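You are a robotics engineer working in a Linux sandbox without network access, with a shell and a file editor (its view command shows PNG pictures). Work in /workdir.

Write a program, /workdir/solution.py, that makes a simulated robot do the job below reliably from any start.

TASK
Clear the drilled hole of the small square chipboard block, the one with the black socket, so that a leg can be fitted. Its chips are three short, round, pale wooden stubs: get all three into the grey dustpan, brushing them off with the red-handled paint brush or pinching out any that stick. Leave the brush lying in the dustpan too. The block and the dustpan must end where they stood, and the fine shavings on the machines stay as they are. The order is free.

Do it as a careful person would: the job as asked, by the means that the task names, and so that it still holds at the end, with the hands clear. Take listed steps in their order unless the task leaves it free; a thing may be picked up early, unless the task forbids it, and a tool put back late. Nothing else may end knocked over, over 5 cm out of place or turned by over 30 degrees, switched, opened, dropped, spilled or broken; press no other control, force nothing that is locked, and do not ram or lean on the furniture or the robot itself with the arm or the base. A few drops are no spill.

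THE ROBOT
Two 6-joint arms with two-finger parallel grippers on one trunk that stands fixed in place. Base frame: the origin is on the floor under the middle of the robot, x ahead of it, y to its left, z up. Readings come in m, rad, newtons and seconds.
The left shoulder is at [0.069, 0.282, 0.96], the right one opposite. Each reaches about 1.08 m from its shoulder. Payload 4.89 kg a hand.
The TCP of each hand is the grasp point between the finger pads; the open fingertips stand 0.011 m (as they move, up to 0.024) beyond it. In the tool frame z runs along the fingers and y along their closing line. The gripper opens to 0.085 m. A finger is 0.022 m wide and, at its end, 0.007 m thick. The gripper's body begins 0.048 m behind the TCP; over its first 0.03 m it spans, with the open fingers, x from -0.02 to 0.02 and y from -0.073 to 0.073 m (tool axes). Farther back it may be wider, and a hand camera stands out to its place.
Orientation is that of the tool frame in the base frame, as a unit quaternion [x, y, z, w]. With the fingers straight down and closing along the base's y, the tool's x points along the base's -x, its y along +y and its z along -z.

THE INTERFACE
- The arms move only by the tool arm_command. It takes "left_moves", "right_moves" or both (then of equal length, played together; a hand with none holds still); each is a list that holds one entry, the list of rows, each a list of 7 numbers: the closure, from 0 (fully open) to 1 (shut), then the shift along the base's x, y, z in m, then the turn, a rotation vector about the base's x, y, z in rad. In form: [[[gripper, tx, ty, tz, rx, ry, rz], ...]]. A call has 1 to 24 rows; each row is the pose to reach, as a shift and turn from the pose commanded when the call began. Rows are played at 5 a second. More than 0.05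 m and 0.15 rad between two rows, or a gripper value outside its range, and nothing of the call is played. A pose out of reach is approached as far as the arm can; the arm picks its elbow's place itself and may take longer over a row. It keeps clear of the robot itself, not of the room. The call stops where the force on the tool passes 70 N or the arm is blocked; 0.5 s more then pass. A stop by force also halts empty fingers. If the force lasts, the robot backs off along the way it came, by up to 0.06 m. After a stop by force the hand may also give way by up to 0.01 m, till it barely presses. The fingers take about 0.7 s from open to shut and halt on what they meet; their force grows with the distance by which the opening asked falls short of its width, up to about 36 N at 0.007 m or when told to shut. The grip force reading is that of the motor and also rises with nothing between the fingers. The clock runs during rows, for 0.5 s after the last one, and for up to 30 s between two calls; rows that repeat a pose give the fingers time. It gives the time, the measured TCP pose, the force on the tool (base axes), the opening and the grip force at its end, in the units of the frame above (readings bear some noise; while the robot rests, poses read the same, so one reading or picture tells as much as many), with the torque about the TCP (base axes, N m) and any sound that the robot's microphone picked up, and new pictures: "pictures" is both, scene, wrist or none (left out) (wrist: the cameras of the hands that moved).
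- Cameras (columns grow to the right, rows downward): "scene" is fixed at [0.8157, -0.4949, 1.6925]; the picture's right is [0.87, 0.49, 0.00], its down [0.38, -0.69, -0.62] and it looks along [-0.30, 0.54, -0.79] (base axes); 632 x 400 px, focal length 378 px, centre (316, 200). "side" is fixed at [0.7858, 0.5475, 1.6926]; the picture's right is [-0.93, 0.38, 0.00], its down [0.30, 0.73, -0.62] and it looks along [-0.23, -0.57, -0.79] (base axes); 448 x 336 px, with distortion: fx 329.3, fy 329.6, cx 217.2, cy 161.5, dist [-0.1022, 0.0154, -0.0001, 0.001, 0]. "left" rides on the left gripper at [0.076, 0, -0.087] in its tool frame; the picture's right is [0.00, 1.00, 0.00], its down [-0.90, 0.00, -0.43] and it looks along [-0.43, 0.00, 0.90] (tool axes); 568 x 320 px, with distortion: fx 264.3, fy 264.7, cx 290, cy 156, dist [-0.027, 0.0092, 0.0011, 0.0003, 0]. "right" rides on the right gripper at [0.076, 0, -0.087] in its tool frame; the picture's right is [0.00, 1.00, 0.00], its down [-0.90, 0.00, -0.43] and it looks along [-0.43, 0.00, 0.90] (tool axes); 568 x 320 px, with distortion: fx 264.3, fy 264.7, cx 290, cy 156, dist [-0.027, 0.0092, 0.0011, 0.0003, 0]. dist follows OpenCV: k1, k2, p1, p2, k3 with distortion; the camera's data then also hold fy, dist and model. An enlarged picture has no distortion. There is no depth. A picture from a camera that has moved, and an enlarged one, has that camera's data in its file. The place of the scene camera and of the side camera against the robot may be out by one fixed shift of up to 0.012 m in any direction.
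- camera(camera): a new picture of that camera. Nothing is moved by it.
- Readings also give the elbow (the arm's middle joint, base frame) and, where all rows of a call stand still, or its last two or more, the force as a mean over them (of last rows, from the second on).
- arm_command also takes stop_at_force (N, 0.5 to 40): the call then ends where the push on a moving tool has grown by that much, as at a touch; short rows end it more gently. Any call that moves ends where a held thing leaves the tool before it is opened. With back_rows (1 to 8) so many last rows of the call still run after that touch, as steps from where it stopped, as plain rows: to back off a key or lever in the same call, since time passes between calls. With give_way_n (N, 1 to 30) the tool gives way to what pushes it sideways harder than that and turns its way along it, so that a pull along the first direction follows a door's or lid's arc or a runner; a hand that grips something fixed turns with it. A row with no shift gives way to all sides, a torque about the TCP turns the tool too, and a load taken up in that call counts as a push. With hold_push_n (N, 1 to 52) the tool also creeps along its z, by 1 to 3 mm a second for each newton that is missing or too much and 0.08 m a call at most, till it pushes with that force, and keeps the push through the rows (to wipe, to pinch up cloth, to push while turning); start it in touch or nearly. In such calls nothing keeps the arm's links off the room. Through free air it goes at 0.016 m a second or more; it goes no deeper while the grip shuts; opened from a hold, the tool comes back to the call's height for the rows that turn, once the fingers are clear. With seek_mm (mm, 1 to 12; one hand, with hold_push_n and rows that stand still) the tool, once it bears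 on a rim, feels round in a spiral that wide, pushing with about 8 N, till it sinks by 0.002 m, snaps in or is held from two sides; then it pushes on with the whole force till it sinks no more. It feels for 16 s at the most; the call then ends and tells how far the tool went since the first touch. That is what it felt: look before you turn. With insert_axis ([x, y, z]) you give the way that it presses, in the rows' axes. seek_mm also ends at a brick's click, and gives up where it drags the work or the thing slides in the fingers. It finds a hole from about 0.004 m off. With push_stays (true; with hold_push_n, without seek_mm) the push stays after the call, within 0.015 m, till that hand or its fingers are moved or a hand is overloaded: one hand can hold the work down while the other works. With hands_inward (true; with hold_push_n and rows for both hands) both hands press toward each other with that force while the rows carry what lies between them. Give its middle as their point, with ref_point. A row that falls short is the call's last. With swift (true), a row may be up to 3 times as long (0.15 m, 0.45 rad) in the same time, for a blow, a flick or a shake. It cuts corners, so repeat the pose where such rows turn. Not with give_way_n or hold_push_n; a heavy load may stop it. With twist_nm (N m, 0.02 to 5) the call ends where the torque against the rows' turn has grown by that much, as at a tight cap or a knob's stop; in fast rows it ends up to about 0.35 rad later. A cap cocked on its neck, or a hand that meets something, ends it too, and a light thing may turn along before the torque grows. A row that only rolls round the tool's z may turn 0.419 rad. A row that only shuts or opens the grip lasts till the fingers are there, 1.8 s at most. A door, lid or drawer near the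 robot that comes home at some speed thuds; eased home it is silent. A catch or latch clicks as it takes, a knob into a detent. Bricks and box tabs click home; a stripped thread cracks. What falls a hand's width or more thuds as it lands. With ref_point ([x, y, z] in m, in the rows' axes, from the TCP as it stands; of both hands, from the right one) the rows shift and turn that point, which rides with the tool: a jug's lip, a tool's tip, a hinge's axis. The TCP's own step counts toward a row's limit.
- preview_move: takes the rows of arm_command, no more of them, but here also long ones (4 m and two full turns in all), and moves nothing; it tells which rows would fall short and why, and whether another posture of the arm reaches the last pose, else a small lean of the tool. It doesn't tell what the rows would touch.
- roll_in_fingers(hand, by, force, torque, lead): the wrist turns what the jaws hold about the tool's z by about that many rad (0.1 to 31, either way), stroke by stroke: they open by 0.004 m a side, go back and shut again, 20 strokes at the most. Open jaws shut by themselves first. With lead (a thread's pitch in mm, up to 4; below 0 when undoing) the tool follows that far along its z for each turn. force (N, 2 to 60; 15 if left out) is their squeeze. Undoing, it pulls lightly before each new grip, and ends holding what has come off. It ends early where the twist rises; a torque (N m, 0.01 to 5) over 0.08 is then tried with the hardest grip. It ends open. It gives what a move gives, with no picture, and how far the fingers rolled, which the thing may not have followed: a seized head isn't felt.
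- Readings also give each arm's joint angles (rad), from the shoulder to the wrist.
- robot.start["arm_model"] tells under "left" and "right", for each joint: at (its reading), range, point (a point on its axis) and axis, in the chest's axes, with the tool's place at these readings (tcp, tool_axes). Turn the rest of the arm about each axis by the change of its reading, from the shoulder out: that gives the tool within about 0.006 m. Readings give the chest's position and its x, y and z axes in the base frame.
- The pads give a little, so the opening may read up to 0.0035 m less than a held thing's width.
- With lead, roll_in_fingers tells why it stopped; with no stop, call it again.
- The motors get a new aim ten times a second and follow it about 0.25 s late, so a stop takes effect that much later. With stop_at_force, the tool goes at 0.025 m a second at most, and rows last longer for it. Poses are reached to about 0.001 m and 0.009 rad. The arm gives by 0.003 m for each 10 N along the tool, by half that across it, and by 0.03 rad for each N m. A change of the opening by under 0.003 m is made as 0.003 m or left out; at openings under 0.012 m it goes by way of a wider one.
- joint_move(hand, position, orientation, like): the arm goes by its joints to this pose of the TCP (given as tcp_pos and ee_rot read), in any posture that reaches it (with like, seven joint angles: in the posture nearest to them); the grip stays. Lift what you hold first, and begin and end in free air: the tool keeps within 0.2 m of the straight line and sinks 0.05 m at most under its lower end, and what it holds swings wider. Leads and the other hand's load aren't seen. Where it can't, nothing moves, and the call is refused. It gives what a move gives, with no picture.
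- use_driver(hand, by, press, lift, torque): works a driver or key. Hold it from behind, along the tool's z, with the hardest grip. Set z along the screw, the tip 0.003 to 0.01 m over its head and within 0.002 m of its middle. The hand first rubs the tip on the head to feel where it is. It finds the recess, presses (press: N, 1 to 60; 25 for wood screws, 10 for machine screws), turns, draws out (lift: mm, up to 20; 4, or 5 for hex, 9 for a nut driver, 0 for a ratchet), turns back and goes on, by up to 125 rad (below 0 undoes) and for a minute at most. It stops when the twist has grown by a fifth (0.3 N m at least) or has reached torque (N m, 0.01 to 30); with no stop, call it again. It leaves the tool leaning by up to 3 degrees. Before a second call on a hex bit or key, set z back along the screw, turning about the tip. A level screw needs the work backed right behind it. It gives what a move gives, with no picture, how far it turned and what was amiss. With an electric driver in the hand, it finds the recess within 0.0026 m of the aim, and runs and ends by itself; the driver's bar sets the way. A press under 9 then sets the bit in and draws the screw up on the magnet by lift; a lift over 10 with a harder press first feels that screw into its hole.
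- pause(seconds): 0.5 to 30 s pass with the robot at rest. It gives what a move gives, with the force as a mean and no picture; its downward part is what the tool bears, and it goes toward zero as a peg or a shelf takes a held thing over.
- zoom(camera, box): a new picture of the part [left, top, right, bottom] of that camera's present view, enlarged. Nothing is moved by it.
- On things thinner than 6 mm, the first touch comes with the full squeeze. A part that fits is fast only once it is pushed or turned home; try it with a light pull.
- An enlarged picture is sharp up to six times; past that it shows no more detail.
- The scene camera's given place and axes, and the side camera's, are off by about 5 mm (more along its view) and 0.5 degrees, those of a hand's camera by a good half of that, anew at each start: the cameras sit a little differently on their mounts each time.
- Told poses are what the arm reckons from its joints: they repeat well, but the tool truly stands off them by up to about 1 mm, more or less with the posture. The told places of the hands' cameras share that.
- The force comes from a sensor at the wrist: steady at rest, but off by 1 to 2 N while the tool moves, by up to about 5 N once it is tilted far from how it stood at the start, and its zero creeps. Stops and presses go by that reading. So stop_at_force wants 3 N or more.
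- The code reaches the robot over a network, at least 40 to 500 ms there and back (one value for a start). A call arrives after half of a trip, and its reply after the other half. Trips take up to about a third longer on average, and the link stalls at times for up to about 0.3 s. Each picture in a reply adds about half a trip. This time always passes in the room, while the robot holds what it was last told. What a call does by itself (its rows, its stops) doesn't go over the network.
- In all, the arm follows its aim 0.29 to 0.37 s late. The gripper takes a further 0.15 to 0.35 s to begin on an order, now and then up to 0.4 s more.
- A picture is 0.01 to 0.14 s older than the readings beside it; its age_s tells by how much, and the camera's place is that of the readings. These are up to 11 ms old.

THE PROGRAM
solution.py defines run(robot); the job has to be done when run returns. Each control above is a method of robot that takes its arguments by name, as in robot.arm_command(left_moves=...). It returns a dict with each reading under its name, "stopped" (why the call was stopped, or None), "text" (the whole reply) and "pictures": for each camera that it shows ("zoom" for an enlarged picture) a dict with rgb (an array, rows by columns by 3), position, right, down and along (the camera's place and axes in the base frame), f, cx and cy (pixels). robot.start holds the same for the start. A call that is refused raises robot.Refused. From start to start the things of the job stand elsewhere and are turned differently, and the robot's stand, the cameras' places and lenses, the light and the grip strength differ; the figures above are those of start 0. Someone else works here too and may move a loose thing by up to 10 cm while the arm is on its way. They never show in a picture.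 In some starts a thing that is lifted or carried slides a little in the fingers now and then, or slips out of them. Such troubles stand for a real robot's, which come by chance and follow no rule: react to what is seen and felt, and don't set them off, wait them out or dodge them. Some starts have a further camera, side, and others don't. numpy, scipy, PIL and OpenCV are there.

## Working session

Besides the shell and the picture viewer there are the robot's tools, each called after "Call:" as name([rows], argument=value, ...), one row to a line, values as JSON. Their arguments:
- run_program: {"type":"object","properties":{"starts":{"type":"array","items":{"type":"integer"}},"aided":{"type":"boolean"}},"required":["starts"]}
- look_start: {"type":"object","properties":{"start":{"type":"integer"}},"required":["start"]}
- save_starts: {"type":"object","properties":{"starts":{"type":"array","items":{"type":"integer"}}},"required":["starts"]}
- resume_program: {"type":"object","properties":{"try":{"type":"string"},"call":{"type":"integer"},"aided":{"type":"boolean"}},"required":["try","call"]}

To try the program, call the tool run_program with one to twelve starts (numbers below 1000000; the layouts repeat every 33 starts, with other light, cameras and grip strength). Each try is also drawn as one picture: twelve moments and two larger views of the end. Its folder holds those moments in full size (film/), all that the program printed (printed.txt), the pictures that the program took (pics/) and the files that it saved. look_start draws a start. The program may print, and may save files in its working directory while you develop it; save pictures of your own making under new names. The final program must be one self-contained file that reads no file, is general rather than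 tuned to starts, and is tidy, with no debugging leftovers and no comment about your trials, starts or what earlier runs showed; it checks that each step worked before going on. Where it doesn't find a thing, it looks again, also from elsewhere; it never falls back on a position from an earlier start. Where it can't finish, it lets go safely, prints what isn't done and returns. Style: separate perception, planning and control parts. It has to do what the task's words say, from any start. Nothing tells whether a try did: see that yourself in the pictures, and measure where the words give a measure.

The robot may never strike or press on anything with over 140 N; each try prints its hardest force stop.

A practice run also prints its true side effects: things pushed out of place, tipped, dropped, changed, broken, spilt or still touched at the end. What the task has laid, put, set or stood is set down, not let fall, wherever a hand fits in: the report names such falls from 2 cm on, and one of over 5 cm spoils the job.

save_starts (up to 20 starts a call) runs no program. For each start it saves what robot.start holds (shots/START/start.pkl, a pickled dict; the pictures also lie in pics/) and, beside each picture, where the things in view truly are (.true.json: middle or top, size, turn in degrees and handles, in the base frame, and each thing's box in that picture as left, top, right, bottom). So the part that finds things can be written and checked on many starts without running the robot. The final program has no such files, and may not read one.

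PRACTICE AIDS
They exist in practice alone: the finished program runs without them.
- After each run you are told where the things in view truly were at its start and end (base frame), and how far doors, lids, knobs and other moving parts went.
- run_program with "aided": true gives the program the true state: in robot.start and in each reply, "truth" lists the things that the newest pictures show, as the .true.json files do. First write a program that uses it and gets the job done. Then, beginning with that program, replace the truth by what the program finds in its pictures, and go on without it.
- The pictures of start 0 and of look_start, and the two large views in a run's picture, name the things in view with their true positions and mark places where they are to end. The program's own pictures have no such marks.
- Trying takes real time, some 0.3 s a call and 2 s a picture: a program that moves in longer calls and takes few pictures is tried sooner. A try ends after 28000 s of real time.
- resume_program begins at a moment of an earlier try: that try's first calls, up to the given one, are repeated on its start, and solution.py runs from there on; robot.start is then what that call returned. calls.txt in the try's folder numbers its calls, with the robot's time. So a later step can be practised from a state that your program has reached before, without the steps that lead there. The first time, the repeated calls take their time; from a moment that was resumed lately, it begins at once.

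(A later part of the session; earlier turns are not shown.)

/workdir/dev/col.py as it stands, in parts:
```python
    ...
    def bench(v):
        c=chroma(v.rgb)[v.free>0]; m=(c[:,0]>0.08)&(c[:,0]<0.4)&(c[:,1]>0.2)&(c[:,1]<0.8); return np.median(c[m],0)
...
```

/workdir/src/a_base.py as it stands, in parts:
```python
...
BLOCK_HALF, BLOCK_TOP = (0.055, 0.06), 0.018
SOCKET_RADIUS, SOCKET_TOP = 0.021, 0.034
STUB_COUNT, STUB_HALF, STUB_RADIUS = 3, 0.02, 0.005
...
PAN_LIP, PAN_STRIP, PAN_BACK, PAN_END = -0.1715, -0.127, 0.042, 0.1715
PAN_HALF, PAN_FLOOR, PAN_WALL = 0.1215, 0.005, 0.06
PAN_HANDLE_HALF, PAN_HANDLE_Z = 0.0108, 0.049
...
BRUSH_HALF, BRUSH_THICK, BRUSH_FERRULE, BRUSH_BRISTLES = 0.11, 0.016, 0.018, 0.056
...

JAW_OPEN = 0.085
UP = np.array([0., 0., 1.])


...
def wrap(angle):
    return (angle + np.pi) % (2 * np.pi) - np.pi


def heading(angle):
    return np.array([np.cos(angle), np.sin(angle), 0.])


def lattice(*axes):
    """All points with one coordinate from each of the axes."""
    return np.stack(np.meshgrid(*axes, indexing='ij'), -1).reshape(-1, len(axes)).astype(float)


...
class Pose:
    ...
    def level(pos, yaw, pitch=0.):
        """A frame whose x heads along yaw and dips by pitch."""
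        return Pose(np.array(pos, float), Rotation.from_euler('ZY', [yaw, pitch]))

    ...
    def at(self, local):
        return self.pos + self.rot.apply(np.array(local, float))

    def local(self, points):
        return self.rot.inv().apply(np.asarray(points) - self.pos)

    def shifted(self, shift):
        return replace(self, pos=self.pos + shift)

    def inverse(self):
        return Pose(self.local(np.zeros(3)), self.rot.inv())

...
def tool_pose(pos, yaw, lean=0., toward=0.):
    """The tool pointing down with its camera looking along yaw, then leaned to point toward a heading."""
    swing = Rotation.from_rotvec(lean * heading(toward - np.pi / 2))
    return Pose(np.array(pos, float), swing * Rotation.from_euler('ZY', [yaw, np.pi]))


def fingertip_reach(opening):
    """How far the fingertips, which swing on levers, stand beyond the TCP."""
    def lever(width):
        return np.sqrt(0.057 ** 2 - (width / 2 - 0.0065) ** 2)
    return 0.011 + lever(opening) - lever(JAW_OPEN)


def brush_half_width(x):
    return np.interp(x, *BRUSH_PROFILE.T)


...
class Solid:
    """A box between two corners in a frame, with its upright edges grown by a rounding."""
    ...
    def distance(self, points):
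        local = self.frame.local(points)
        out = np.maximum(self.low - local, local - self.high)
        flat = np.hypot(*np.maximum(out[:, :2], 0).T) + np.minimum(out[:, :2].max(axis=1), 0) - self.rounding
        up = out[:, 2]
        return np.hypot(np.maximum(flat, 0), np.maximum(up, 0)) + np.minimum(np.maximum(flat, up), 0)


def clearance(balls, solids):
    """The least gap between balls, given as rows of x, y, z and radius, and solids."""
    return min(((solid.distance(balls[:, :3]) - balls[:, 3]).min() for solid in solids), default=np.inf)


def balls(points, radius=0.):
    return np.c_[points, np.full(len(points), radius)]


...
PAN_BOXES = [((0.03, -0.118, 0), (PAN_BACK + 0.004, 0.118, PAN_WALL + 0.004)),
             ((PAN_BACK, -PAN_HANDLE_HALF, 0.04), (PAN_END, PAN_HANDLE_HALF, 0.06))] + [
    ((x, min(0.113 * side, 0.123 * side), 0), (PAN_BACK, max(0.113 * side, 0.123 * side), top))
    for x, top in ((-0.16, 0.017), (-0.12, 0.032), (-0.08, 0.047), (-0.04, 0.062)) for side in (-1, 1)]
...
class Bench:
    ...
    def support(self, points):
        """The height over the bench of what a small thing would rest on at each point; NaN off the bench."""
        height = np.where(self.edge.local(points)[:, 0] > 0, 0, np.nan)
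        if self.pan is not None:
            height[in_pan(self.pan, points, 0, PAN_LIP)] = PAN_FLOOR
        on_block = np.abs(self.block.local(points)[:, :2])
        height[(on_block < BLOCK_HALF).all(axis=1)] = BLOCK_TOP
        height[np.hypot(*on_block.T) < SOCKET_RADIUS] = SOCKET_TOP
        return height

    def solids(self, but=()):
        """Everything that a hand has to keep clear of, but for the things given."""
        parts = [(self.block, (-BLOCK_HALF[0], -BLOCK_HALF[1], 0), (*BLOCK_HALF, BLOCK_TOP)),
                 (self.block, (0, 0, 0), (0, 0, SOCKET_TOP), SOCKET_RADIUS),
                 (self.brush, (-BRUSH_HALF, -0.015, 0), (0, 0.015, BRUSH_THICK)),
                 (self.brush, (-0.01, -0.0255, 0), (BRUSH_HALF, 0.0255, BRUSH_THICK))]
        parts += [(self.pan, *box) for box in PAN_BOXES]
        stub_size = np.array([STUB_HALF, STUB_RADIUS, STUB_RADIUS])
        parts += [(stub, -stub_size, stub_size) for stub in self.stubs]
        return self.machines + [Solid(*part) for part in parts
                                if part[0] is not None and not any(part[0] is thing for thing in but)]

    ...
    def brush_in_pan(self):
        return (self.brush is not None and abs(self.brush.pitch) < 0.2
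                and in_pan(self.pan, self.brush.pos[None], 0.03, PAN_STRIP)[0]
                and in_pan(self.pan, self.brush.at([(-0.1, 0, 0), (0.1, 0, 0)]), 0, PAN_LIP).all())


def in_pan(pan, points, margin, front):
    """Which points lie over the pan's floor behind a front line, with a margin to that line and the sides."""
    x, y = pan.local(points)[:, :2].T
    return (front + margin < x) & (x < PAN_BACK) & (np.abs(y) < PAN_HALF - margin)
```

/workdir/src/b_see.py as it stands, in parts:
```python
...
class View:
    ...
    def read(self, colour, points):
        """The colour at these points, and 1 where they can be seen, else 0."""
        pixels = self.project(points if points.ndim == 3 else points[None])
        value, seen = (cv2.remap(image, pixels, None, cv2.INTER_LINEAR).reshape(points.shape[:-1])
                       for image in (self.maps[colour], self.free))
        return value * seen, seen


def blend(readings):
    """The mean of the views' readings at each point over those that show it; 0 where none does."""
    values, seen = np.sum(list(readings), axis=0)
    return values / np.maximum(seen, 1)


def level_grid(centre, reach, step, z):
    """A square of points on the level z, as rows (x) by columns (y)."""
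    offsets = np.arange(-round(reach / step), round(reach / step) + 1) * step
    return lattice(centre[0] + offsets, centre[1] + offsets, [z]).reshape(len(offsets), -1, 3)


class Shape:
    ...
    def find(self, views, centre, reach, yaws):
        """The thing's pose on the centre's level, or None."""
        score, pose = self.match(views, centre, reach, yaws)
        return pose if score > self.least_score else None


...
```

```bash
cd /workdir && cat solution.py | sed -n 45,120p; cat dev/strk.py dev/mk.sh dev/exp5.py dev/t1.py dev/t5.py; cat summ.py; ls runs; nproc
```

```text
            if 'centre' in t: new.setdefault(t['name'].split()[-1],[]).append(t)
        s.T.update(new)
    def pic(s,cam):
        r=s.robot.camera(camera=cam); s.note(r.get('truth')); return r['pictures'][cam]
    def get(s,n): t=s.T[n][0]; return np.array(t['centre']),np.radians(t['yaw'])
    def show(s,tag,names=('dowel','block','dustpan','brush')):
        print(tag,'|'.join(f"{n[:3]} {t['centre']} {t.get('yaw'):.0f}/{t.get('tilt')}" for n in names for t in s.T.get(n,[])))
def run(robot):
    c=Ctx(robot); L,R=c.L,c.R; V=[]
    def add(tag,arm,p):
        p=dict(p); p.update(tag=tag,side=arm.side,tcp=arm.pos,q=arm.rot.as_quat(),width=arm.width); V.append(p)
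    add('L0',L,robot.start['pictures']['left']); add('R0',R,robot.start['pictures']['right'])
    def look(tag,arm,p,yaw,lean=0.):
        arm.go(np.array(p,float),tool(np.radians(yaw),np.radians(lean))); add(tag,arm,c.pic(arm.side))
    if 'block' not in c.T: L.go(L.pos+[0.1,0,-0.05]); c.pic('left')
    B,_=c.get('block'); B[2]=0.9
    look('R1',R,[B[0]-0.06,-0.27,1.24],0)
    look('R2',R,[B[0]-0.06,-0.25,1.24],70)
    look('R3',R,[B[0]-0.08,-0.22,1.24],0,25)
    R.go([0.45,-0.4,1.24],tool(0))
    look('L1',L,B+[0,0,0.14],0); look('L2',L,B+[-0.03,0,0.16],-80); look('L3',L,B+[-0.03,0,0.16],80); look('L4',L,B+[-0.08,-0.27,0.33],0)
    pickle.dump(dict(views=V,truth=c.T,model=robot.start['arm_model']),open('views.pkl','wb'))
def run(robot):
    class W: pass
    w=W(); w.start=robot.pause(seconds=0.5); w.arm_command=robot.arm_command; w.camera=robot.camera
    c=Ctx(w); L,R=c.L,c.R
    tipT=np.array([0.09861260245651927, -0.00042056240906422317, 0.12458551095904796]); RT=Rot.from_quat([-0.9245235479280851, 0.0024883895431474516, -0.38111525558334347, -0.0010859123307886411])
    B=np.array([0.72,0.316,0])
    def blade(tip,face,pitch=90):
        r=Rot.from_euler('z',np.radians(face))*Rot.from_euler('y',np.radians(pitch))*RT.inv(); return B+np.array(tip)-r.apply(tipT),r
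    def Z(tag):
        c.T.pop('dowel',None); c.pic('scene')
        print(tag.ljust(6),' | '.join('%4.0f %4.0f %3.0f y%4.0f t%s'%(*((np.array(t['centre'])-B-[0,0,0.9])*1000),t['yaw'],t['tilt']) for t in c.T.get('dowel',[])),'  blk',c.T['block'][0]['centre'][:2],'pan',c.T['dustpan'][0]['centre'][:2],'tilt',c.T['brush'][0]['tilt'])
    def stroke(tag,a,b,z,face,v,pitch=90,z1=None):
        z1=z if z1 is None else z1
        L.go(*blade([*a,0.955],face,pitch)); L.go(*blade([*a,z],face,pitch))
        L.go(*blade([*b,z1],face,pitch),step=v/5,**({'swift':True} if v>0.25 else {})); L.go(*blade([*b,0.955],face,pitch)); Z(tag)
    def line(n,d,a,b):
        d=np.radians(d); return [tuple((n*hd(d+np.pi/2)+t*hd(d))[:2]) for t in (a,b)]
    SCRIPT
mk () 
{ 
    python3 - "$1" <<'E'
import sys
s=open('dev/base2.py').read()+open('dev/strk.py').read().replace('SCRIPT',sys.argv[1].replace('\n','\n    '))
open('solution.py','w').write(s)
E

}
def run(robot):
    c=Ctx(robot); L,R=c.L,c.R; V=[]
    def add(tag,arm,p):
        p=dict(p); p.update(tag=tag,side=arm.side,tcp=arm.pos,q=arm.rot.as_quat(),width=arm.width); V.append(p)
    add('L0',L,robot.start['pictures']['left']); add('R0',R,robot.start['pictures']['right'])
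    def look(tag,arm,p,yaw,lean=0.):
        arm.go(np.array(p,float),tool(np.radians(yaw),np.radians(lean))); add(tag,arm,c.pic(arm.side))
    if 'block' not in c.T: L.go(L.pos+[0.1,0,-0.05]); c.pic('left')
    B,_=c.get('block'); B[2]=0.9
    look('R1',R,[B[0]-0.06,-0.27,1.24],0)
    look('R2',R,[B[0]-0.06,-0.25,1.24],70)
    look('R3',R,[B[0]-0.08,-0.22,1.24],0,25)
    R.go([0.45,-0.4,1.24],tool(0))
    look('L1',L,B+[0,0,0.14],0); look('L2',L,B+[-0.03,0,0.16],-80); look('L3',L,B+[-0.03,0,0.16],80); look('L4',L,B+[-0.08,-0.27,0.33],0)
    pickle.dump(dict(views=V,truth=c.T,model=robot.start['arm_model']),open('views.pkl','wb'))
import pickle,glob,time,sys
exec(open('src/a_base.py').read()+open('src/b_see.py').read())
ALL=np.radians(np.arange(0,360,6)); FEW=np.radians(np.arange(-9,10,3))
def mk(v,m=np.zeros(6)): return View(v,Pose(v['tcp'],Rotation.from_quat(v['q'])),v['width'],m)
def spots(L,B):
    d=lambda p:abs(p-B)[:2].max()
    return matching_spots(L,B,0.05,B[2]+BLOCK_TOP,lambda p:d(p)<0.05)+matching_spots(L,B,0.18,B[2],lambda p:d(p)>0.085)
def err(n,r,c,yaw,mod=360): 
    p,s=r; return '%s %.2f (%4.1f %4.1f) %4.1f'%(n,s,*((p.pos[:2]-c[:2])*1e3),(np.degrees(p.yaw)-yaw+mod/2)%mod-mod/2)
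if __name__=='__main__':
  for f in sorted(glob.glob('runs/019*/views.pkl')):
    t0=time.time()
    d=pickle.load(open(f,'rb')); T=d['truth']; V={v['tag']:mk(v) for v in d['views']}
    B=np.array(T['block'][0]['centre']); P=np.array(T['dustpan'][0]['centre']); Br=np.array(T['brush'][0]['centre']); ram=np.array(T['ram'][0]['centre'])
    v=V['L0']; rs=[BLOCK.find([v],[v.pos[0]+0.2,v.pos[1],z],0.35,np.radians([0,15,30,45,60,75])) for z in np.arange(0.75,1.06,0.03)]
    r=max(rs,key=lambda r:r[1]); print(f[9:16],err('blk0',r,B,0,90),r[0].pos[2].round(3),np.round([x[1] for x in rs],2))
    L=[V[k] for k in('L1','L2','L3')]
    r=BLOCK.refine([V['L0'],V['L1']],r[0],4); z=r[0].pos[2]
    sp=spots(L,r[0].pos); n=sum(s[2]>z+0.01 for s in sp)
    m,dz=fit_mount(L,sp,False); print('   z',z.round(4),n,len(sp),(z+dz).round(4),np.round(m*1e3,1),end=' ')
    sp=[(a,b,zz-z+0.9,*x) for a,b,zz,*x in sp]; m,_=fit_mount(L,sp,True); print(np.round(m*1e3,1)); V['L4'].set_mount(m)
    blk=BLOCK.find(L,[*r[0].pos[:2],0.9],0.03,np.radians(np.arange(0,180,6)))
    print('  ',err('blk',blk,B,0,180),err('pan',PAN.find([V['L4']],[*B[:2],0.9],0.5,ALL),P,T['dustpan'][0]['yaw']+180),err('edge',BENCH_EDGE.find(L,[B[0]-0.15,B[1],0.9],0.1,[0]),B+[-0.15,0,0],0))
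    R=[V[k] for k in('R1','R2','R3')]; c=[B[0],-0.25,0.9]
    for k in range(2):
        print('  ',err('brush',BRUSH.find(R[:1],c,0.4,ALL),Br,T['brush'][0]['yaw']),err('pan',PAN.find(R[:1],c,0.5,ALL),P,T['dustpan'][0]['yaw']+180),err('press',PRESS.find(R[:1],c,0.4,FEW),ram+[-0.13,0,0],0),err('sander',SANDER.find(R[:1],c,0.4,FEW),ram+[-0.205,-0.42,0],0))
        if k==0: sp=matching_spots(R,c,0.25,0.9,lambda p:True); m,_=fit_mount(R,sp,True); print('   R',len(sp),np.round(m*1e3,1))
    print('   t',round(time.time()-t0,1))
import sys; sys.path.insert(0,'dev')
from t1 import *
for f in sorted(glob.glob('runs/019*/views.pkl')):
    t0=time.time()
    d=pickle.load(open(f,'rb')); T=d['truth']; V={v['tag']:mk(v) for v in d['views']}; B=np.array(T['block'][0]['centre']); B[2]=0.9; ram=np.array(T['ram'][0]['centre'])
    b0=find_block_at_any_level(V['L0']); t1=time.time()-t0
    L=[V[k] for k in('L1','L2','L3')]; fit_mount(L,spots(L,B),True)
    bench=Bench(0.9,BENCH_EDGE.find(L,B+[-0.15,0,0],0.1,NEARLY_SQUARE),BLOCK.find(L,B,0.03,HALF_TURN))
    bo=BORER.match(L,B,0.3,NEARLY_SQUARE); t0=time.time()
    st=find_stubs(L,bench,B,0.25)
    print(f[9:16],((b0.pos-B)*1e3).round(),round(t1,1),'borer %.2f'%bo.score,((bo.pose.pos-[B[0],ram[1],0.9])*1e3).round()[:2],*['%s %.0f/%.0f %.2f|'%(((s.pos-B)*1e3).round(1),np.degrees(s.yaw),np.degrees(s.pitch),STUB.score(L,s)) for s in st],round(time.time()-t0,1))
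ims=[]
for v in (V['L1'],V['R1']): im=v.rgb[:,:,::-1].copy(); im[...,2][v.free==0]+=80; ims.append(im)
cv2.imwrite('pics/a.png',np.hstack(ims))
import json,pickle,glob,sys,numpy as np
for s in range(int(sys.argv[1]),int(sys.argv[2])):
    d=pickle.load(open(f'shots/{s}/start.pkl','rb'))
    th={}
    for f in glob.glob(f'shots/{s}/pics/*.true.json'):
        for t in json.load(open(f))['things']:
            th[(t['name'],str(t.get('centre',t.get('top'))))]=t
    print('==',s,list(d['pictures']), 'L',d['left_tcp_pos'],'R',d['right_tcp_pos'],'chest',d['chest position'])
    for k in sorted(th):
        t=th[k]
        if 'top' in t: continue
        print('   ',t['name'],t.get('centre',t.get('top')),t.get('size'),t.get('yaw'),t.get('tilt'),t.get('handles',''))
003_start0
004_start0
005_start0
006_start0
006_start24
007_start24
008_start24
009_start24
010_start24
011_start24
012_start24
013_start24
014_start24
015_start24
016_start24
017_start24
018_start24
019_start15
019_start2
019_start25
019_start27
019_start31
019_start37
019_start6
019_start9
2
```

View /workdir/start0/pics/000_scene.png

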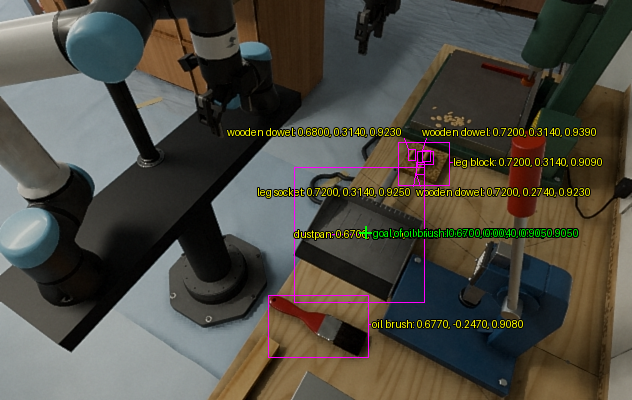

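```bash
cd /workdir && python3 - <<'E'
import json,pickle
print(json.dumps(json.load(open('shots/0/pics/000_scene.true.json')))[:3500])
s=pickle.load(open('shots/0/start.pkl','rb')); print(s.keys()); print(s['arm_model']['left'])
E
ls shots/0/pics
```

```text
{"time_s": 0.0, "things": [{"name": "wooden dowel", "centre": [0.72, 0.314, 0.939], "size": [0.04, 0.01, 0.01], "yaw": -90.0, "tilt": 0, "foot_top_z": [0.934, 0.944], "box": [422, 150, 430, 161]}, {"name": "dustpan", "top": [0.67, 0.004, 0.905], "size": [0.143, 0.202], "yaw": -90.0}, {"name": "wooden dowel", "centre": [0.72, 0.274, 0.923], "size": [0.04, 0.01, 0.01], "yaw": -90.0, "tilt": 0, "foot_top_z": [0.918, 0.928], "box": [416, 162, 424, 174]}, {"name": "wooden dowel", "centre": [0.68, 0.314, 0.923], "size": [0.04, 0.01, 0.01], "yaw": -90.0, "tilt": 0, "foot_top_z": [0.918, 0.928], "box": [408, 149, 415, 160]}, {"name": "oil brush", "centre": [0.677, -0.247, 0.908], "size": [0.22, 0.051, 0.017], "yaw": 3.0, "tilt": 0, "foot_top_z": [0.9, 0.917], "handles": [[0.613, -0.25, 0.908]], "box": [268, 295, 368, 357]}, {"name": "leg socket", "centre": [0.72, 0.314, 0.925], "moves": "slides", "axis": [0.0, 0.0, -1.0], "now": 0.0, "shut_open": [0.0, 0.012], "box": [417, 151, 433, 164]}, {"name": "leg block", "centre": [0.72, 0.314, 0.909], "size": [0.12, 0.11, 0.018], "yaw": -90.0, "tilt": 0, "foot_top_z": [0.9, 0.918], "box": [398, 142, 449, 185]}, {"name": "dustpan", "centre": [0.67, 0.042, 0.932], "size": [0.343, 0.245, 0.064], "yaw": -90.0, "tilt": 0, "foot_top_z": [0.9, 0.964], "handles": [[0.67, 0.16, 0.949]], "box": [294, 167, 424, 302]}]}
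dict_keys(['stopped', 'text', 'time', 'left_tcp_pos', 'left_ee_rot', 'left_ft_force', 'left_moment', 'left_width', 'left_gripper_force', 'left_joint angles', 'left_elbow', 'right_tcp_pos', 'right_ee_rot', 'right_ft_force', 'right_moment', 'right_width', 'right_gripper_force', 'right_joint angles', 'right_elbow', 'chest position', 'chest axes', 'pictures', 'arm_model'])
{'at': [-0.0672, -0.09669, 0.0, 1.46311, 1.36834, 1.57115, -0.06562], 'range': [[-2.96706, 2.96706], [-1.65806, 1.95477], [0.0, 0.0], [0.03491, 2.86234], [-1.15192, 4.76475], [-2.96706, 2.96706], [-3.05433, 3.05433]], 'point': [[0.06, 0.42, 0.0], [0.0693, 0.2823, 0.0], [0.0693, 0.2823, 0.0], [0.0195, 0.4103, 0.423], [0.4025, 0.436, 0.5026], [0.411, 0.3093, 0.5026], [0.511, 0.3161, 0.4027]], 'axis': [[0.0, 0.0, -1.0], [-0.0671, 0.9977, 0.0], [0.0, 0.0, 0.0], [-0.0671, 0.9977, 0.0], [0.0671, -0.9977, 0.0], [0.9977, 0.0671, 0.0018], [-0.0018, -0.0005, 1.0]], 'slides': [False, False, False, False, False, False, False], 'tcp': [0.5112, 0.3161, 0.2607], 'tool_axes': [[-1.0, -0.0015, -0.0018], [-0.0015, 1.0, 0.0005], [0.0018, 0.0005, -1.0]]}
000_left.json
000_left.png
000_left.true.json
000_right.json
000_right.png
000_right.true.json
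000_scene.json
000_scene.png
000_scene.true.json
000_side.json
000_side.png
000_side.true.json
```

```bash
cd /workdir && python3 - <<'E'
import pickle,json,glob,numpy as np
for s in range(33):
    th={}
    for f in glob.glob(f'shots/{s}/pics/*.true.json'):
        for t in json.load(open(f))['things']:
            if 'centre' in t: th[t['name']]=t
    d=pickle.load(open(f'shots/{s}/start.pkl','rb'))
    from scipy.spatial.transform import Rotation as R
    p=d['pictures']['left']; cam=R.from_quat(d['left_ee_rot']).inv().apply(np.array(p['position'])-d['left_tcp_pos'])
    g=lambda n:next((t for k,t in th.items() if k.endswith(n)),None)
    print(s,g('block')['centre'][:2],g('dustpan')['centre'][:2],g('dustpan')['yaw'],g('brush') and (g('brush')['centre'][:2],g('brush')['yaw']),g('ram') and g('ram')['centre'][:2],cam.round(3),np.round(d['left_tcp_pos'],2),np.round(d['right_tcp_pos'],2),[k for k in th if not any(k.endswith(n) for n in('block','dustpan','brush','ram','dowel','socket'))])
E
python3 - <<'E'
import pickle,cv2,numpy as np
ims=[]
for s in (2,6,27,9):
    d=pickle.load(open(f'/workdir/runs/019_start{s}/views.pkl','rb')); V={v['tag']:v for v in d['views']}
    ims.append(np.hstack([V['R1']['rgb'],V['L4']['rgb']])[:,:,::-1])
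cv2.imwrite('/workdir/pics/a.png',np.vstack(ims))
E
```

```text
0 [0.72, 0.314] [0.67, 0.042] -90.0 ([0.677, -0.247], 3.0) None [ 0.076  0.    -0.088] [0.51 0.32 1.22] [ 0.38 -0.07  1.2 ] []
1 [0.77, 0.335] [0.72, 0.063] -90.0 ([0.731, -0.198], 175.0) [0.98, 0.0] [ 0.076 -0.001 -0.088] [0.52 0.42 1.23] [ 0.55 -0.12  1.15] ['pine filler strip', 'arbor press lever']
2 [0.82, 0.247] [0.77, -0.025] -90.0 ([1.006, -0.272], 165.0) None [ 0.077 -0.    -0.088] [0.58 0.3  1.17] [ 0.53 -0.18  1.17] ['pine filler strip']
3 [0.72, 0.394] [0.67, 0.122] -90.0 ([0.766, -0.207], -16.0) None [ 0.077  0.001 -0.088] [0.51 0.39 1.25] [ 0.47 -0.07  1.17] ['pine filler strip']
4 [0.77, 0.226] [0.72, -0.046] -90.0 ([0.869, -0.316], 176.0) None [ 0.076 -0.001 -0.088] [0.5  0.26 1.21] [ 0.44 -0.18  1.23] []
5 [0.82, 0.32] [0.77, 0.048] -90.0 ([0.865, -0.269], -164.0) None [ 0.076  0.    -0.088] [0.54 0.27 1.16] [ 0.46 -0.12  1.2 ] []
6 [0.72, 0.389] [0.67, 0.117] -90.0 ([0.838, -0.126], -179.0) None [ 0.076 -0.001 -0.088] [0.56 0.44 1.21] [ 0.39 -0.03  1.2 ] ['hinge borer lever', 'hinge borer switch']
7 [0.77, 0.304] [0.72, 0.032] -90.0 ([0.829, -0.226], 22.0) None [ 0.077 -0.    -0.088] [0.5  0.26 1.17] [ 0.38 -0.08  1.23] []
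8 [0.77, 0.288] [0.72, 0.016] -90.0 ([0.708, -0.259], 156.0) None [ 0.077  0.    -0.088] [0.47 0.3  1.19] [ 0.54 -0.17  1.16] ['pine filler strip']Traceback (most recent call last):
  File "<stdin>", line 11, in <module>
TypeError: 'NoneType' object is not subscriptable
```

View /workdir/pics/a.png

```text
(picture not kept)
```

```bash
cd /workdir && ls src && python3 - <<'E'
import pickle,json,glob,numpy as np
for s in range(40):
    th={}
    for f in glob.glob(f'shots/{s}/pics/*.true.json'):
        for t in json.load(open(f))['things']:
            th[t['name']+('' if 'centre' in t else '_top')]=t
    g=lambda n:next((t for k,t in th.items() if k.endswith(n)),None)
    c=lambda n:g(n) and g(n)['centre'][:2]
    print(s,c('block'),c('dustpan'),c('brush'),g('brush') and g('brush')['yaw'],'ram',c('ram'),'strip',c('strip'),g('strip') and g('strip')['size'])
E
```

```text
a_base.py
b_see.py
0 [0.72, 0.314] [0.67, 0.042] [0.677, -0.247] 3.0 ram None strip None None
1 [0.77, 0.335] [0.72, 0.063] [0.731, -0.198] 175.0 ram [0.98, 0.0] strip [0.665, -0.385] [0.16, 0.04, 0.018]
2 [0.82, 0.247] [0.77, -0.025] [1.006, -0.272] 165.0 ram None strip [0.715, -0.473] [0.16, 0.04, 0.018]
3 [0.72, 0.394] [0.67, 0.122] [0.766, -0.207] -16.0 ram None strip [0.615, -0.326] [0.16, 0.04, 0.018]
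4 [0.77, 0.226] [0.72, -0.046] [0.869, -0.316] 176.0 ram None strip None None
5 [0.82, 0.32] [0.77, 0.048] [0.865, -0.269] -164.0 ram None strip None None
6 [0.72, 0.389] [0.67, 0.117] [0.838, -0.126] -179.0 ram None strip None None
7 [0.77, 0.304] [0.72, 0.032] [0.829, -0.226] 22.0 ram None strip None None
8 [0.77, 0.288] [0.72, 0.016] [0.708, -0.259] 156.0 ram None strip [0.665, -0.432] [0.16, 0.04, 0.018]
9 [0.82, 0.366] None [0.82, -0.208] 111.0 ram None strip None None
10 [0.82, 0.3] [0.77, 0.028] [0.804, -0.266] 2.0 ram None strip None None
11 [0.77, 0.357] [0.72, 0.085] [0.712, -0.182] -146.0 ram None strip [0.665, -0.363] [0.16, 0.04, 0.018]
12 [0.77, 0.267] [0.72, -0.005] [0.813, -0.315] -155.0 ram [0.98, -0.1] strip [0.665, -0.453] [0.16, 0.04, 0.018]
13 [0.82, 0.316] None [0.963, -0.261] 172.0 ram None strip None None
14 None [0.77, 0.027] [0.898, -0.252] 33.0 ram None strip [0.715, -0.421] [0.16, 0.04, 0.018]
15 [0.82, 0.381] None [0.84, -0.17] 24.0 ram None strip None None
16 [0.82, 0.28] None [0.804, -0.233] -3.0 ram None strip None None
17 [0.77, 0.35] [0.72, 0.078] [0.885, -0.263] 2.0 ram [0.98, -0.05] strip [0.665, -0.37] [0.16, 0.04, 0.018]
18 [0.72, 0.234] [0.67, -0.038] [0.809, -0.299] 18.0 ram None strip None None
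19 [0.77, 0.382] None [0.842, -0.175] 157.0 ram None strip None None
20 [0.72, 0.308] [0.67, 0.036] [0.857, -0.201] 2.0 ram None strip None None
21 None [0.77, 0.065] [0.902, -0.2] -17.0 ram None strip [0.715, -0.383] [0.16, 0.04, 0.018]
22 [0.77, 0.354] [0.72, 0.082] [0.849, -0.21] -19.0 ram None strip [0.665, -0.366] [0.16, 0.04, 0.018]
23 [0.72, 0.331] [0.67, 0.059] [0.792, -0.22] -165.0 ram None strip [0.615, -0.389] [0.16, 0.04, 0.018]
24 [0.72, 0.316] [0.67, 0.044] [0.68, -0.219] -17.0 ram [0.93, -0.1] strip [0.615, -0.404] [0.16, 0.04, 0.018]
25 None [0.725, 0.1] [0.871, -0.176] -4.0 ram None strip [0.665, -0.328] [0.16, 0.04, 0.018]
26 [0.82, 0.327] None [0.783, -0.203] 159.0 ram None strip None None
27 [0.72, 0.238] [0.67, -0.034] [0.748, -0.329] -175.0 ram None strip None None
28 [0.72, 0.347] [0.67, 0.075] [0.654, -0.17] -4.0 ram None strip None None
29 [0.82, 0.322] [0.77, 0.05] [0.913, -0.207] 175.0 ram None strip None None
30 [0.82, 0.313] [0.77, 0.041] [0.851, -0.221] 11.0 ram None strip [0.715, -0.407] [0.16, 0.04, 0.018]
31 [0.77, 0.396] None [0.935, -0.21] -171.0 ram None strip None None
32 [0.77, 0.36] [0.72, 0.088] [0.712, -0.133] -5.0 ram None strip None None
33 [0.72, 0.314] [0.67, 0.042] [0.677, -0.247] 3.0 ram None strip [0.615, -0.406] [0.16, 0.04, 0.018]
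34 [0.77, 0.335] [0.72, 0.063] [0.731, -0.198] 175.0 ram None strip None None
35 [0.82, 0.247] [0.77, -0.025] [1.006, -0.272] 165.0 ram None strip [0.715, -0.473] [0.16, 0.04, 0.018]
36 [0.72, 0.394] [0.67, 0.122] [0.766, -0.207] -16.0 ram None strip [0.615, -0.326] [0.16, 0.04, 0.018]
37 [0.77, 0.226] [0.72, -0.046] [0.869, -0.316] 176.0 ram None strip [0.665, -0.494] [0.16, 0.04, 0.018]
38 None None [0.865, -0.269] -164.0 ram None strip None None
39 [0.72, 0.389] [0.67, 0.117] [0.838, -0.126] -179.0 ram None strip [0.615, -0.331] [0.16, 0.04, 0.018]
```

```bash
cd /workdir && cat > src/c_plan.py <<'E'

# --------------------------------------------------------------------------------------------
# Planning
# --------------------------------------------------------------------------------------------

# A grasp is the tool's pose in the thing's frame, the opening to come with and the width to find.
Grasp = namedtuple('Grasp', 'tool opening width')
Stroke = namedtuple('Stroke', 'facing start end speed')

HOVER = 0.045
TRAVEL_GAP = 0.008
BLADE_GAP = 0.0035
PAN_GRASP = Grasp(tool_pose((0.072, 0, 0.045), np.pi), 0.055, 2 * PAN_HANDLE_HALF)

STUB_BODY = balls(lattice(np.linspace(-0.015, 0.015, 5), [0], [0]), STUB_RADIUS)
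BRUSH_BODY = balls(np.array([(x, side * max(brush_half_width(x) - 0.008, 0), 0.008)
                             for x in np.linspace(-0.102, 0.102, 25) for side in (-1, 0, 1)]), 0.008)
PAN_OUTLINE = balls(np.vstack([lattice(np.linspace(PAN_LIP, PAN_BACK, 15), (-PAN_HALF, PAN_HALF), [0.01]),
                               lattice((PAN_LIP, PAN_BACK), np.linspace(-PAN_HALF, PAN_HALF, 17), [0.01]),
                               lattice(np.linspace(PAN_BACK, PAN_END, 9), (-0.011, 0.011), [0.04])]))


def carried(pose, body):
    return np.c_[pose.at(body[:, :3]), body[:, 3]]


def hand_body(opening):
    """The hand as balls in the tool frame."""
    inner, tip = opening / 2, fingertip_reach(opening)
    half = np.vstack([balls(lattice(np.linspace(-0.011, 0.011, 5), (inner, inner + 0.007), (tip, tip - 0.0065))),
                      balls(lattice((-0.011, 0, 0.011), (inner, inner + 0.013), tip - np.array([0.0065, 0.02, 0.035]))),
                      [(0, inner + 0.012, tip - 0.052, 0.019), (0, 0.05, -0.068, 0.026)]])
    return np.vstack([half, half * (1, -1, 1, 1), balls(lattice([0], [0], (-0.09, -0.13, -0.17)), 0.046),
                      [(*HAND_CAMERA - (0, 0, 0.013), 0.036)]])


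class Reach:
    """One arm's kinematics: which poses it can take, and by which way."""

    def __init__(self, start, side):
        model = start['arm_model'][side]
        chest = Pose(np.array(start['chest position']), Rotation.from_matrix(np.array(start['chest axes']).T))
        turning = np.any(model['axis'], axis=1)
        self.rest, self.limits, points, axes = (np.array(model[key])[turning]
                                                for key in ('at', 'range', 'point', 'axis'))
        self.points, self.axes = chest.at(points), chest.rot.apply(axes / np.linalg.norm(axes, axis=1)[:, None])
        self.tool = chest * Pose(np.array(model['tcp']), Rotation.from_matrix(np.array(model['tool_axes']).T))
        self.shoulder = self.points[1]

    def forward(self, joints):
        """A point on each joint's axis, each axis, and the tool's pose."""
        turns = Rotation.from_rotvec(self.axes * (joints - self.rest)[:, None]).as_matrix()
        matrix, shift, points, axes = np.eye(3), np.zeros(3), [], []
        for point, axis, turn in zip(self.points, self.axes, turns):
            points.append(matrix @ point + shift)
            axes.append(matrix @ axis)
            shift, matrix = shift + matrix @ (point - turn @ point), matrix @ turn
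        return np.array(points), np.array(axes), Pose(shift, Rotation.from_matrix(matrix)) * self.tool

    def solve(self, pose, joints):
        """The joint angles near these that reach the pose, with the elbow bent and the wrist not flat; or None."""
        for _ in range(30):
            points, axes, tool = self.forward(joints)
            error = np.r_[pose.pos - tool.pos, 0.3 * (pose.rot * tool.rot.inv()).as_rotvec()]
            if np.linalg.norm(error) < 0.001:
                within = (self.limits[:, 0] + 0.06 < joints) & (joints < self.limits[:, 1] - 0.06)
                return joints if within.all() and joints[2] > 0.25 and np.sin(joints[4]) > 0.25 else None
            jacobian = np.c_[np.cross(axes, tool.pos - points), 0.3 * axes].T
            change = jacobian.T @ np.linalg.solve(jacobian @ jacobian.T + 1e-4 * np.eye(6), error)
            joints = joints + change * min(1, 0.4 / np.abs(change).max())
            joints[2], joints[5] = max(joints[2], 0.05), wrap(joints[5])
        return None

    def bearing(self, point):
        return np.arctan2(*(point - self.shoulder)[1::-1])

    def attitude(self, pose):
        """The tool's lean as a level vector, and its yaw as counted within the last joint's range."""
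        axis = pose.rot.apply(UP)
        lean, toward = np.arccos(np.clip(-axis[2], -1, 1)), np.arctan2(axis[1], axis[0])
        yaw = (pose.rot.inv() * tool_pose(pose.pos, 0, lean, toward).rot).as_rotvec()[2]
        return np.r_[lean * heading(toward)[:2], self.bearing(pose.pos) + wrap(yaw - self.bearing(pose.pos))]

    def line(self, corners, step=0.04):
        """Poses from the first corner, left out, through the others, a row apart."""
        poses = []
        for start, end in zip(corners, corners[1:]):
            first, last = (np.r_[corner.pos, self.attitude(corner)] for corner in (start, end))
            rows = max(np.linalg.norm(last[:3] - first[:3]) / step, np.linalg.norm(last[3:] - first[3:]) / 0.12)
            poses += [tool_pose(row[:3], row[5], np.hypot(*row[3:5]), np.arctan2(row[4], row[3]))
                      for row in np.linspace(first, last, int(np.ceil(rows - 1e-6)) + 1)[1:]]
        return poses

    def follows(self, poses, bench):
        """Whether the arm reaches these poses one after another with its links clear of the machines."""
        joints, links = self.rest, []
        for pose in poses:
            solved = self.solve(pose, joints)
            if solved is None or (links and np.abs(solved - joints).max() > 0.6):
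                return False
            joints = solved
            elbow, wrist, cross = self.forward(joints)[0][2:5]
            links += [np.linspace(elbow, wrist, 7), np.linspace(cross, pose.at((0, 0, -0.242)), 3)]
        return not links or clearance(balls(np.vstack(links), 0.06), bench.machines + [bench.slab()]) > TRAVEL_GAP

    def route(self, start, goal, body, bench, but=(), held=None):
        """A clear way between two poses for a hand's body, if possible with what it holds over the bench."""
        solids = bench.solids(but) + [bench.slab()]
        needed = min(TRAVEL_GAP, *(clearance(carried(end, body), solids) - 0.001 for end in (start, goal)))
        for back, lift in [(0, None), *itertools.product((0, 0.12, 0.25), (0, 0.04, 0.1, 0.18))]:
            vias = [] if lift is None else [
                replace(end, pos=np.r_[end.pos[:2], max(start.pos[2], goal.pos[2]) + lift]
                        - back * heading(self.bearing(end.pos))) for end in (start, goal)]
            poses = self.line([start, *vias, goal])
            fine = self.line([start, *vias, goal], 0.02) + [goal]
            if (clearance(np.vstack([carried(pose, body) for pose in fine]), solids) > needed
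                    and self.follows(poses, bench)):
                return poses
        return None


def viewpoints(target, distance, yaw, bearing):
    """Tool poses that show the target between the fingers and the picture's top, the plainest first."""
    ahead = HAND_CAMERA + distance * np.array([-0.34, 0, 0.94])
    for lean, turn in itertools.product((0, 0.25, 0.5), (0, -0.4, 0.4)):
        rot = tool_pose(target, yaw + turn, lean, bearing).rot
        yield Pose(target - rot.apply(ahead), rot)


def bare_spot(bench, views):
    """The tool's pose with shut fingers on the freest bare wood near the block."""
    spots = level_grid(bench.block.pos, 0.14, 0.02, bench.level).reshape(-1, 3)
    around = spots[:, None] + lattice((-0.02, 0, 0.02), (-0.02, 0, 0.02), [0])
    spots = spots[blend(view.read('wood', around) for view in views).min(axis=1) > 0.3]
    poses = [tool_pose(spot + fingertip_reach(0) * UP, 0) for spot in spots]
    solids = bench.solids()
    return sorted(poses, key=lambda pose: -clearance(carried(pose, hand_body(0)), solids))


def brush_grasp(x, lean, flipped, opening=0.05):
    """The jaws across the lying brush at x, leaning toward its tip, the fingertips just off the floor."""
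    width = 2 * brush_half_width(x + np.array([-0.008, 0.008])).max()
    tool = tool_pose((x + 0.005 * np.sin(lean), 0, 0.002 + 0.011 * abs(np.sin(lean))), np.pi * flipped, lean)
    return Grasp(tool.shifted(-tool.rot.apply(UP) * fingertip_reach(width)), max(opening, width + 0.012), width)


CARRYING_GRASPS = [brush_grasp(x, np.radians(lean), flipped, opening)
                   for opening in (0.05, 0.036) for x in (-0.03, -0.075, 0.037)
                   for lean in (0, 15, -15, 30, -30, 45, -45) for flipped in (False, True)]
SWEEPING_GRASPS = [brush_grasp(-0.035, np.radians(45), True, opening) for opening in (0.05, 0.036)]


def stub_grasps(stub, bench, bearing):
    """Pinches across the stub and over its ends, the ones with most room for the fingers first."""
    solids = bench.solids([stub])
    fixed = replace(bench, stubs=[]).solids() + [bench.slab(), bench.pan_floor()]
    pinches = [(0, x, 0, opening, 2 * STUB_RADIUS) for x in (0, -0.008, 0.008, -0.016, 0.016)
               for opening in (0.026, 0.018)]
    if abs(stub.pitch) < 0.15:
        pinches += [(np.pi / 2, 0, y, 0.052, 2 * STUB_HALF) for y in (0, -0.005, 0.005)]
    ranked = []
    for (turn, x, y, opening, width), lean in itertools.product(pinches, (0, 0.25, 0.5)):
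        yaw = bearing + wrap(2 * (stub.yaw + turn - bearing)) / 2
        toward = yaw + np.pi / 2 * round(wrap(bearing - yaw) / (np.pi / 2))
        if lean and abs(wrap(toward - yaw)) > 0.1:
            continue
        point = stub.at((x, y, 0))
        for depth in (0.0035, 0.002) if abs(stub.pitch) < 0.15 else (0.012, 0.008, 0.005, 0.002):
            tool = tool_pose(point + (0.011 * np.sin(lean) - depth) * UP, yaw, lean, toward)
            tool = tool.shifted(-tool.rot.apply(UP) * fingertip_reach(width))
            if clearance(carried(tool, hand_body(width)), fixed) > 0.0005:
                room = clearance(carried(tool.shifted(0.003 * UP), hand_body(opening)), solids)
                merit = min(room, 0.004) + 0.2 * min(opening - width, 0.016) - 0.1 * abs(x + y) - 0.004 * lean
                ranked.append((merit, Grasp(stub.inverse() * tool, opening, width)))
                break
    return [grasp for _, grasp in sorted(ranked, key=lambda item: -item[0])]


def places_in_pan(bench, thing, body, height, spots, yaws):
    """Poses for a thing on the pan's floor, those farthest from the walls and from other things first."""
    others = replace(bench, pan=None).solids([thing])
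    walls = [Solid(bench.pan, *box) for box in PAN_BOXES]
    ranked = []
    for (x, y, _), yaw in itertools.product(spots, yaws):
        place = bench.pan * Pose.level((x, y, PAN_FLOOR + height), yaw)
        lying = carried(place, body)
        if in_pan(bench.pan, lying[:, :3], 0, PAN_LIP).all() and clearance(lying, walls) > 0.006:
            merit = (min(clearance(lying, others), 0.025) + min(clearance(lying, walls), 0.015)
                     - 0.05 * np.hypot(x + 0.04, y))
            ranked.append((merit, place))
    return [place for _, place in sorted(ranked, key=lambda item: -item[0])]


def stub_places(bench, stub):
    return places_in_pan(bench, stub, STUB_BODY, STUB_RADIUS,
                         lattice(np.arange(-0.08, 0.001, 0.02), np.arange(-0.075, 0.076, 0.025), [0]),
                         np.radians([0, 90, 180, 270]))


def brush_places(bench):
    return places_in_pan(bench, bench.brush, BRUSH_BODY, 0,
                         lattice(np.arange(-0.08, -0.029, 0.01), np.arange(-0.07, 0.071, 0.014), [0]),
                         np.radians(np.arange(0, 360, 15)))


def handover_places(bench):
    """Poses for the brush aslant in the pan, with its handle at the lip, where the other hand can take it."""
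    return [bench.pan * Pose.level((-0.07, -0.005, PAN_FLOOR), np.radians(yaw)) for yaw in (45, 55, 35)]


def fits(reach, bench, thing, tool, opening):
    """Whether the hand can come down to this pose with its jaws at this opening."""
    poses = [tool.shifted(rise * UP) for rise in (HOVER, 0.02, 0.003)]
    hand = np.vstack([carried(pose, hand_body(opening)) for pose in poses])
    return clearance(hand, bench.solids([thing]) + [bench.slab()]) > 0.002 and reach.follows(poses + [tool], bench)


def fitting_place(reach, bench, thing, grasp, places):
    """The first of the places where the hand can set the thing down and open."""
    return next((place for place in places
                 if fits(reach, bench, thing, place * grasp.tool, grasp.width + 0.012)), None)


def fitting_grasp(reach, bench, thing, grasps, places):
    """The first of the grasps that the hand can take, and can give up again at one of the places."""
    return next((grasp for grasp in grasps if fits(reach, bench, thing, thing * grasp.tool, grasp.opening)
                 and fitting_place(reach, bench, thing, grasp, places)), None)


def docked_pan(bench):
    """The pan's pose with its lip at the side of the block that faces it, as central as the machines allow."""
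    sides = bench.block.yaw + np.pi / 2 * np.arange(4)
    side = np.argmax([heading(yaw) @ (bench.pan.pos - bench.block.pos) for yaw in sides])
    lip = Pose.level(bench.block.pos + (BLOCK_HALF[side % 2] + 0.005) * heading(sides[side]), sides[side])
    poses = (lip * Pose.level((-PAN_LIP, y, 0), 0) for y in sorted(np.arange(-0.07, 0.071, 0.005), key=abs))
    return next((pose for pose in poses if clearance(carried(pose, PAN_OUTLINE), bench.machines) > 0.018
                 and bench.edge.local(pose.pos)[0] > 0.07), None)


def pan_slide(reach, bench, goal):
    """The tool's poses that slide the pan to a goal, swinging its handle round by the robot's side; or None."""
    start = bench.pan
    first, last = (bench.edge.yaw + (pose.yaw - bench.edge.yaw) % (2 * np.pi) for pose in (start, goal))
    loose = [stub for stub in bench.stubs if not in_pan(start, stub.pos[None], 0, PAN_LIP)[0]]
    solids = replace(bench, pan=None, stubs=loose, brush=None if bench.brush_in_pan() else bench.brush).solids()
    if abs(last - first) < 0.4:
        options = [[start, goal]]
    else:
        swing = [Pose.level(0.062 * heading(yaw), yaw) for yaw in np.linspace(first, last, 27)]
        pivots = (start.pos + goal.pos) / 2 + lattice(np.arange(-0.08, 0.081, 0.008), np.arange(-0.06, 0.061, 0.02), [0])
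        outline = np.vstack([carried(pose, PAN_OUTLINE) for pose in swing])

        def room(pivot):
            return min(clearance(outline + np.r_[pivot, 0], solids), bench.edge.local(pivot)[0] - 0.04, 0.03)

        options = [[start, *(pose.shifted(pivot) for pose in swing), goal]
                   for pivot in sorted(pivots, key=room, reverse=True)[:10] if room(pivot) > 0.003]
    for corners in options:
        poses = reach.line([corner * PAN_GRASP.tool for corner in corners], 0.015)
        outline = [carried(pose * PAN_GRASP.tool.inverse(), PAN_OUTLINE) for pose in poses]
        if not poses or (clearance(np.vstack(outline), solids) > -0.004 and reach.follows(poses, bench)):
            return poses
    return None


def blade_pose(tip, facing):
    """The brush's pose when it stands upright with its tip at a point."""
    upright = Pose.level(tip, facing, np.pi / 2)
    return Pose(upright.at((-BRUSH_HALF, 0, -BRUSH_THICK / 2)), upright.rot)


def blade_edge(tips, facing):
    """The blade's lower edge, as balls, with its middle at each of these points."""
    across = np.linspace(-0.0215, 0.0215, 9)[:, None] * heading(facing + np.pi / 2)
    return balls((np.reshape(tips, (-1, 1, 3)) + across + 0.004 * UP).reshape(-1, 3), 0.004)


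def gauge_spots(bench, facing):
    """Free spots on the block's top where the upright brush can feel how far down its tip reaches."""
    spots = bench.block.at(lattice((-0.038, 0, 0.038), (-0.042, 0, 0.042), [BLOCK_TOP]))
    solids = bench.solids([bench.brush])
    return [spot for spot in spots if clearance(blade_edge(spot + 0.008 * UP, facing), solids) > 0.006]


def strokes_for(stub, bench):
    """Strokes that bring a stub into the pan or, from behind or before the socket, into a clear lane."""
    fixed = replace(bench, stubs=[]).solids([bench.brush])
    everything = bench.solids([bench.brush])
    height = bench.support(stub.pos[None])[0]
    if not height > 0 or abs(stub.pitch) > 0.15:
        return
    inward, sideways = bench.pan.yaw, bench.pan.yaw + np.pi / 2 * np.sign(-bench.pan.local(bench.block.pos)[1])
    speed = {PAN_FLOOR: 0.1, BLOCK_TOP: 0.55, SOCKET_TOP: 0.7}[height]
    ways = [(inward, -0.06 - bench.pan.local(stub.pos)[0], speed)]
    if height == BLOCK_TOP:
        ways.append((sideways, (bench.block.pos - stub.pos) @ heading(sideways) + 0.027, 0.05))
    for way, length, speed in ways:
        tail = STUB_RADIUS + STUB_HALF * abs(np.cos(stub.yaw - way))
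        for aside, run_up in itertools.product(sorted(np.arange(-0.02, 0.021, 0.002), key=abs), (0.05, 0.03, 0.012)):
            tip = np.r_[stub.pos[:2], bench.level + height + BLADE_GAP] + aside * heading(way + np.pi / 2)
            start, end = tip - (tail + min(run_up, speed / 3)) * heading(way), tip + length * heading(way)
            swath = blade_edge(np.linspace(start, end, 40), way)
            if (length > 0 and clearance(swath, fixed) > BLADE_GAP - 0.0002
                    and clearance(blade_edge(start, way), everything) > BLADE_GAP - 0.0002):
                yield from (Stroke(facing, start, end, speed) for facing in (way + np.pi, way))
                break
E
python3 - <<'E'
import re
p='/workdir/src/a_base.py'; s=open(p).read()
s=s.replace("JAW_OPEN = 0.085\n","JAW_OPEN = 0.085\nHAND_CAMERA = np.array([0.076, 0, -0.087])\n")
s=s.replace('''    def solids(self, but=()):''','''    def slab(self):
        """The bench's top; all the room under its level while the edge is not known."""
        return Solid(self.edge or Pose.level((0, 0, self.level), 0), (0, -3, -1), (3, 3, 0))

    def pan_floor(self):
        return Solid(self.pan, (PAN_STRIP - 0.01, -PAN_HALF, 0), (PAN_BACK, PAN_HALF, PAN_FLOOR))

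    def solids(self, but=()):''')
s=s.replace('''        height = np.where(self.edge.local(points)[:, 0] > 0, 0, np.nan)
''','''        height = np.where(self.edge.local(points)[:, 0] > 0, 0, np.nan)
        for machine in self.machines:
            height[machine.distance(points) < 0.001] = np.nan
''')
open(p,'w').write(s)
E
```

```text
(no output)
```

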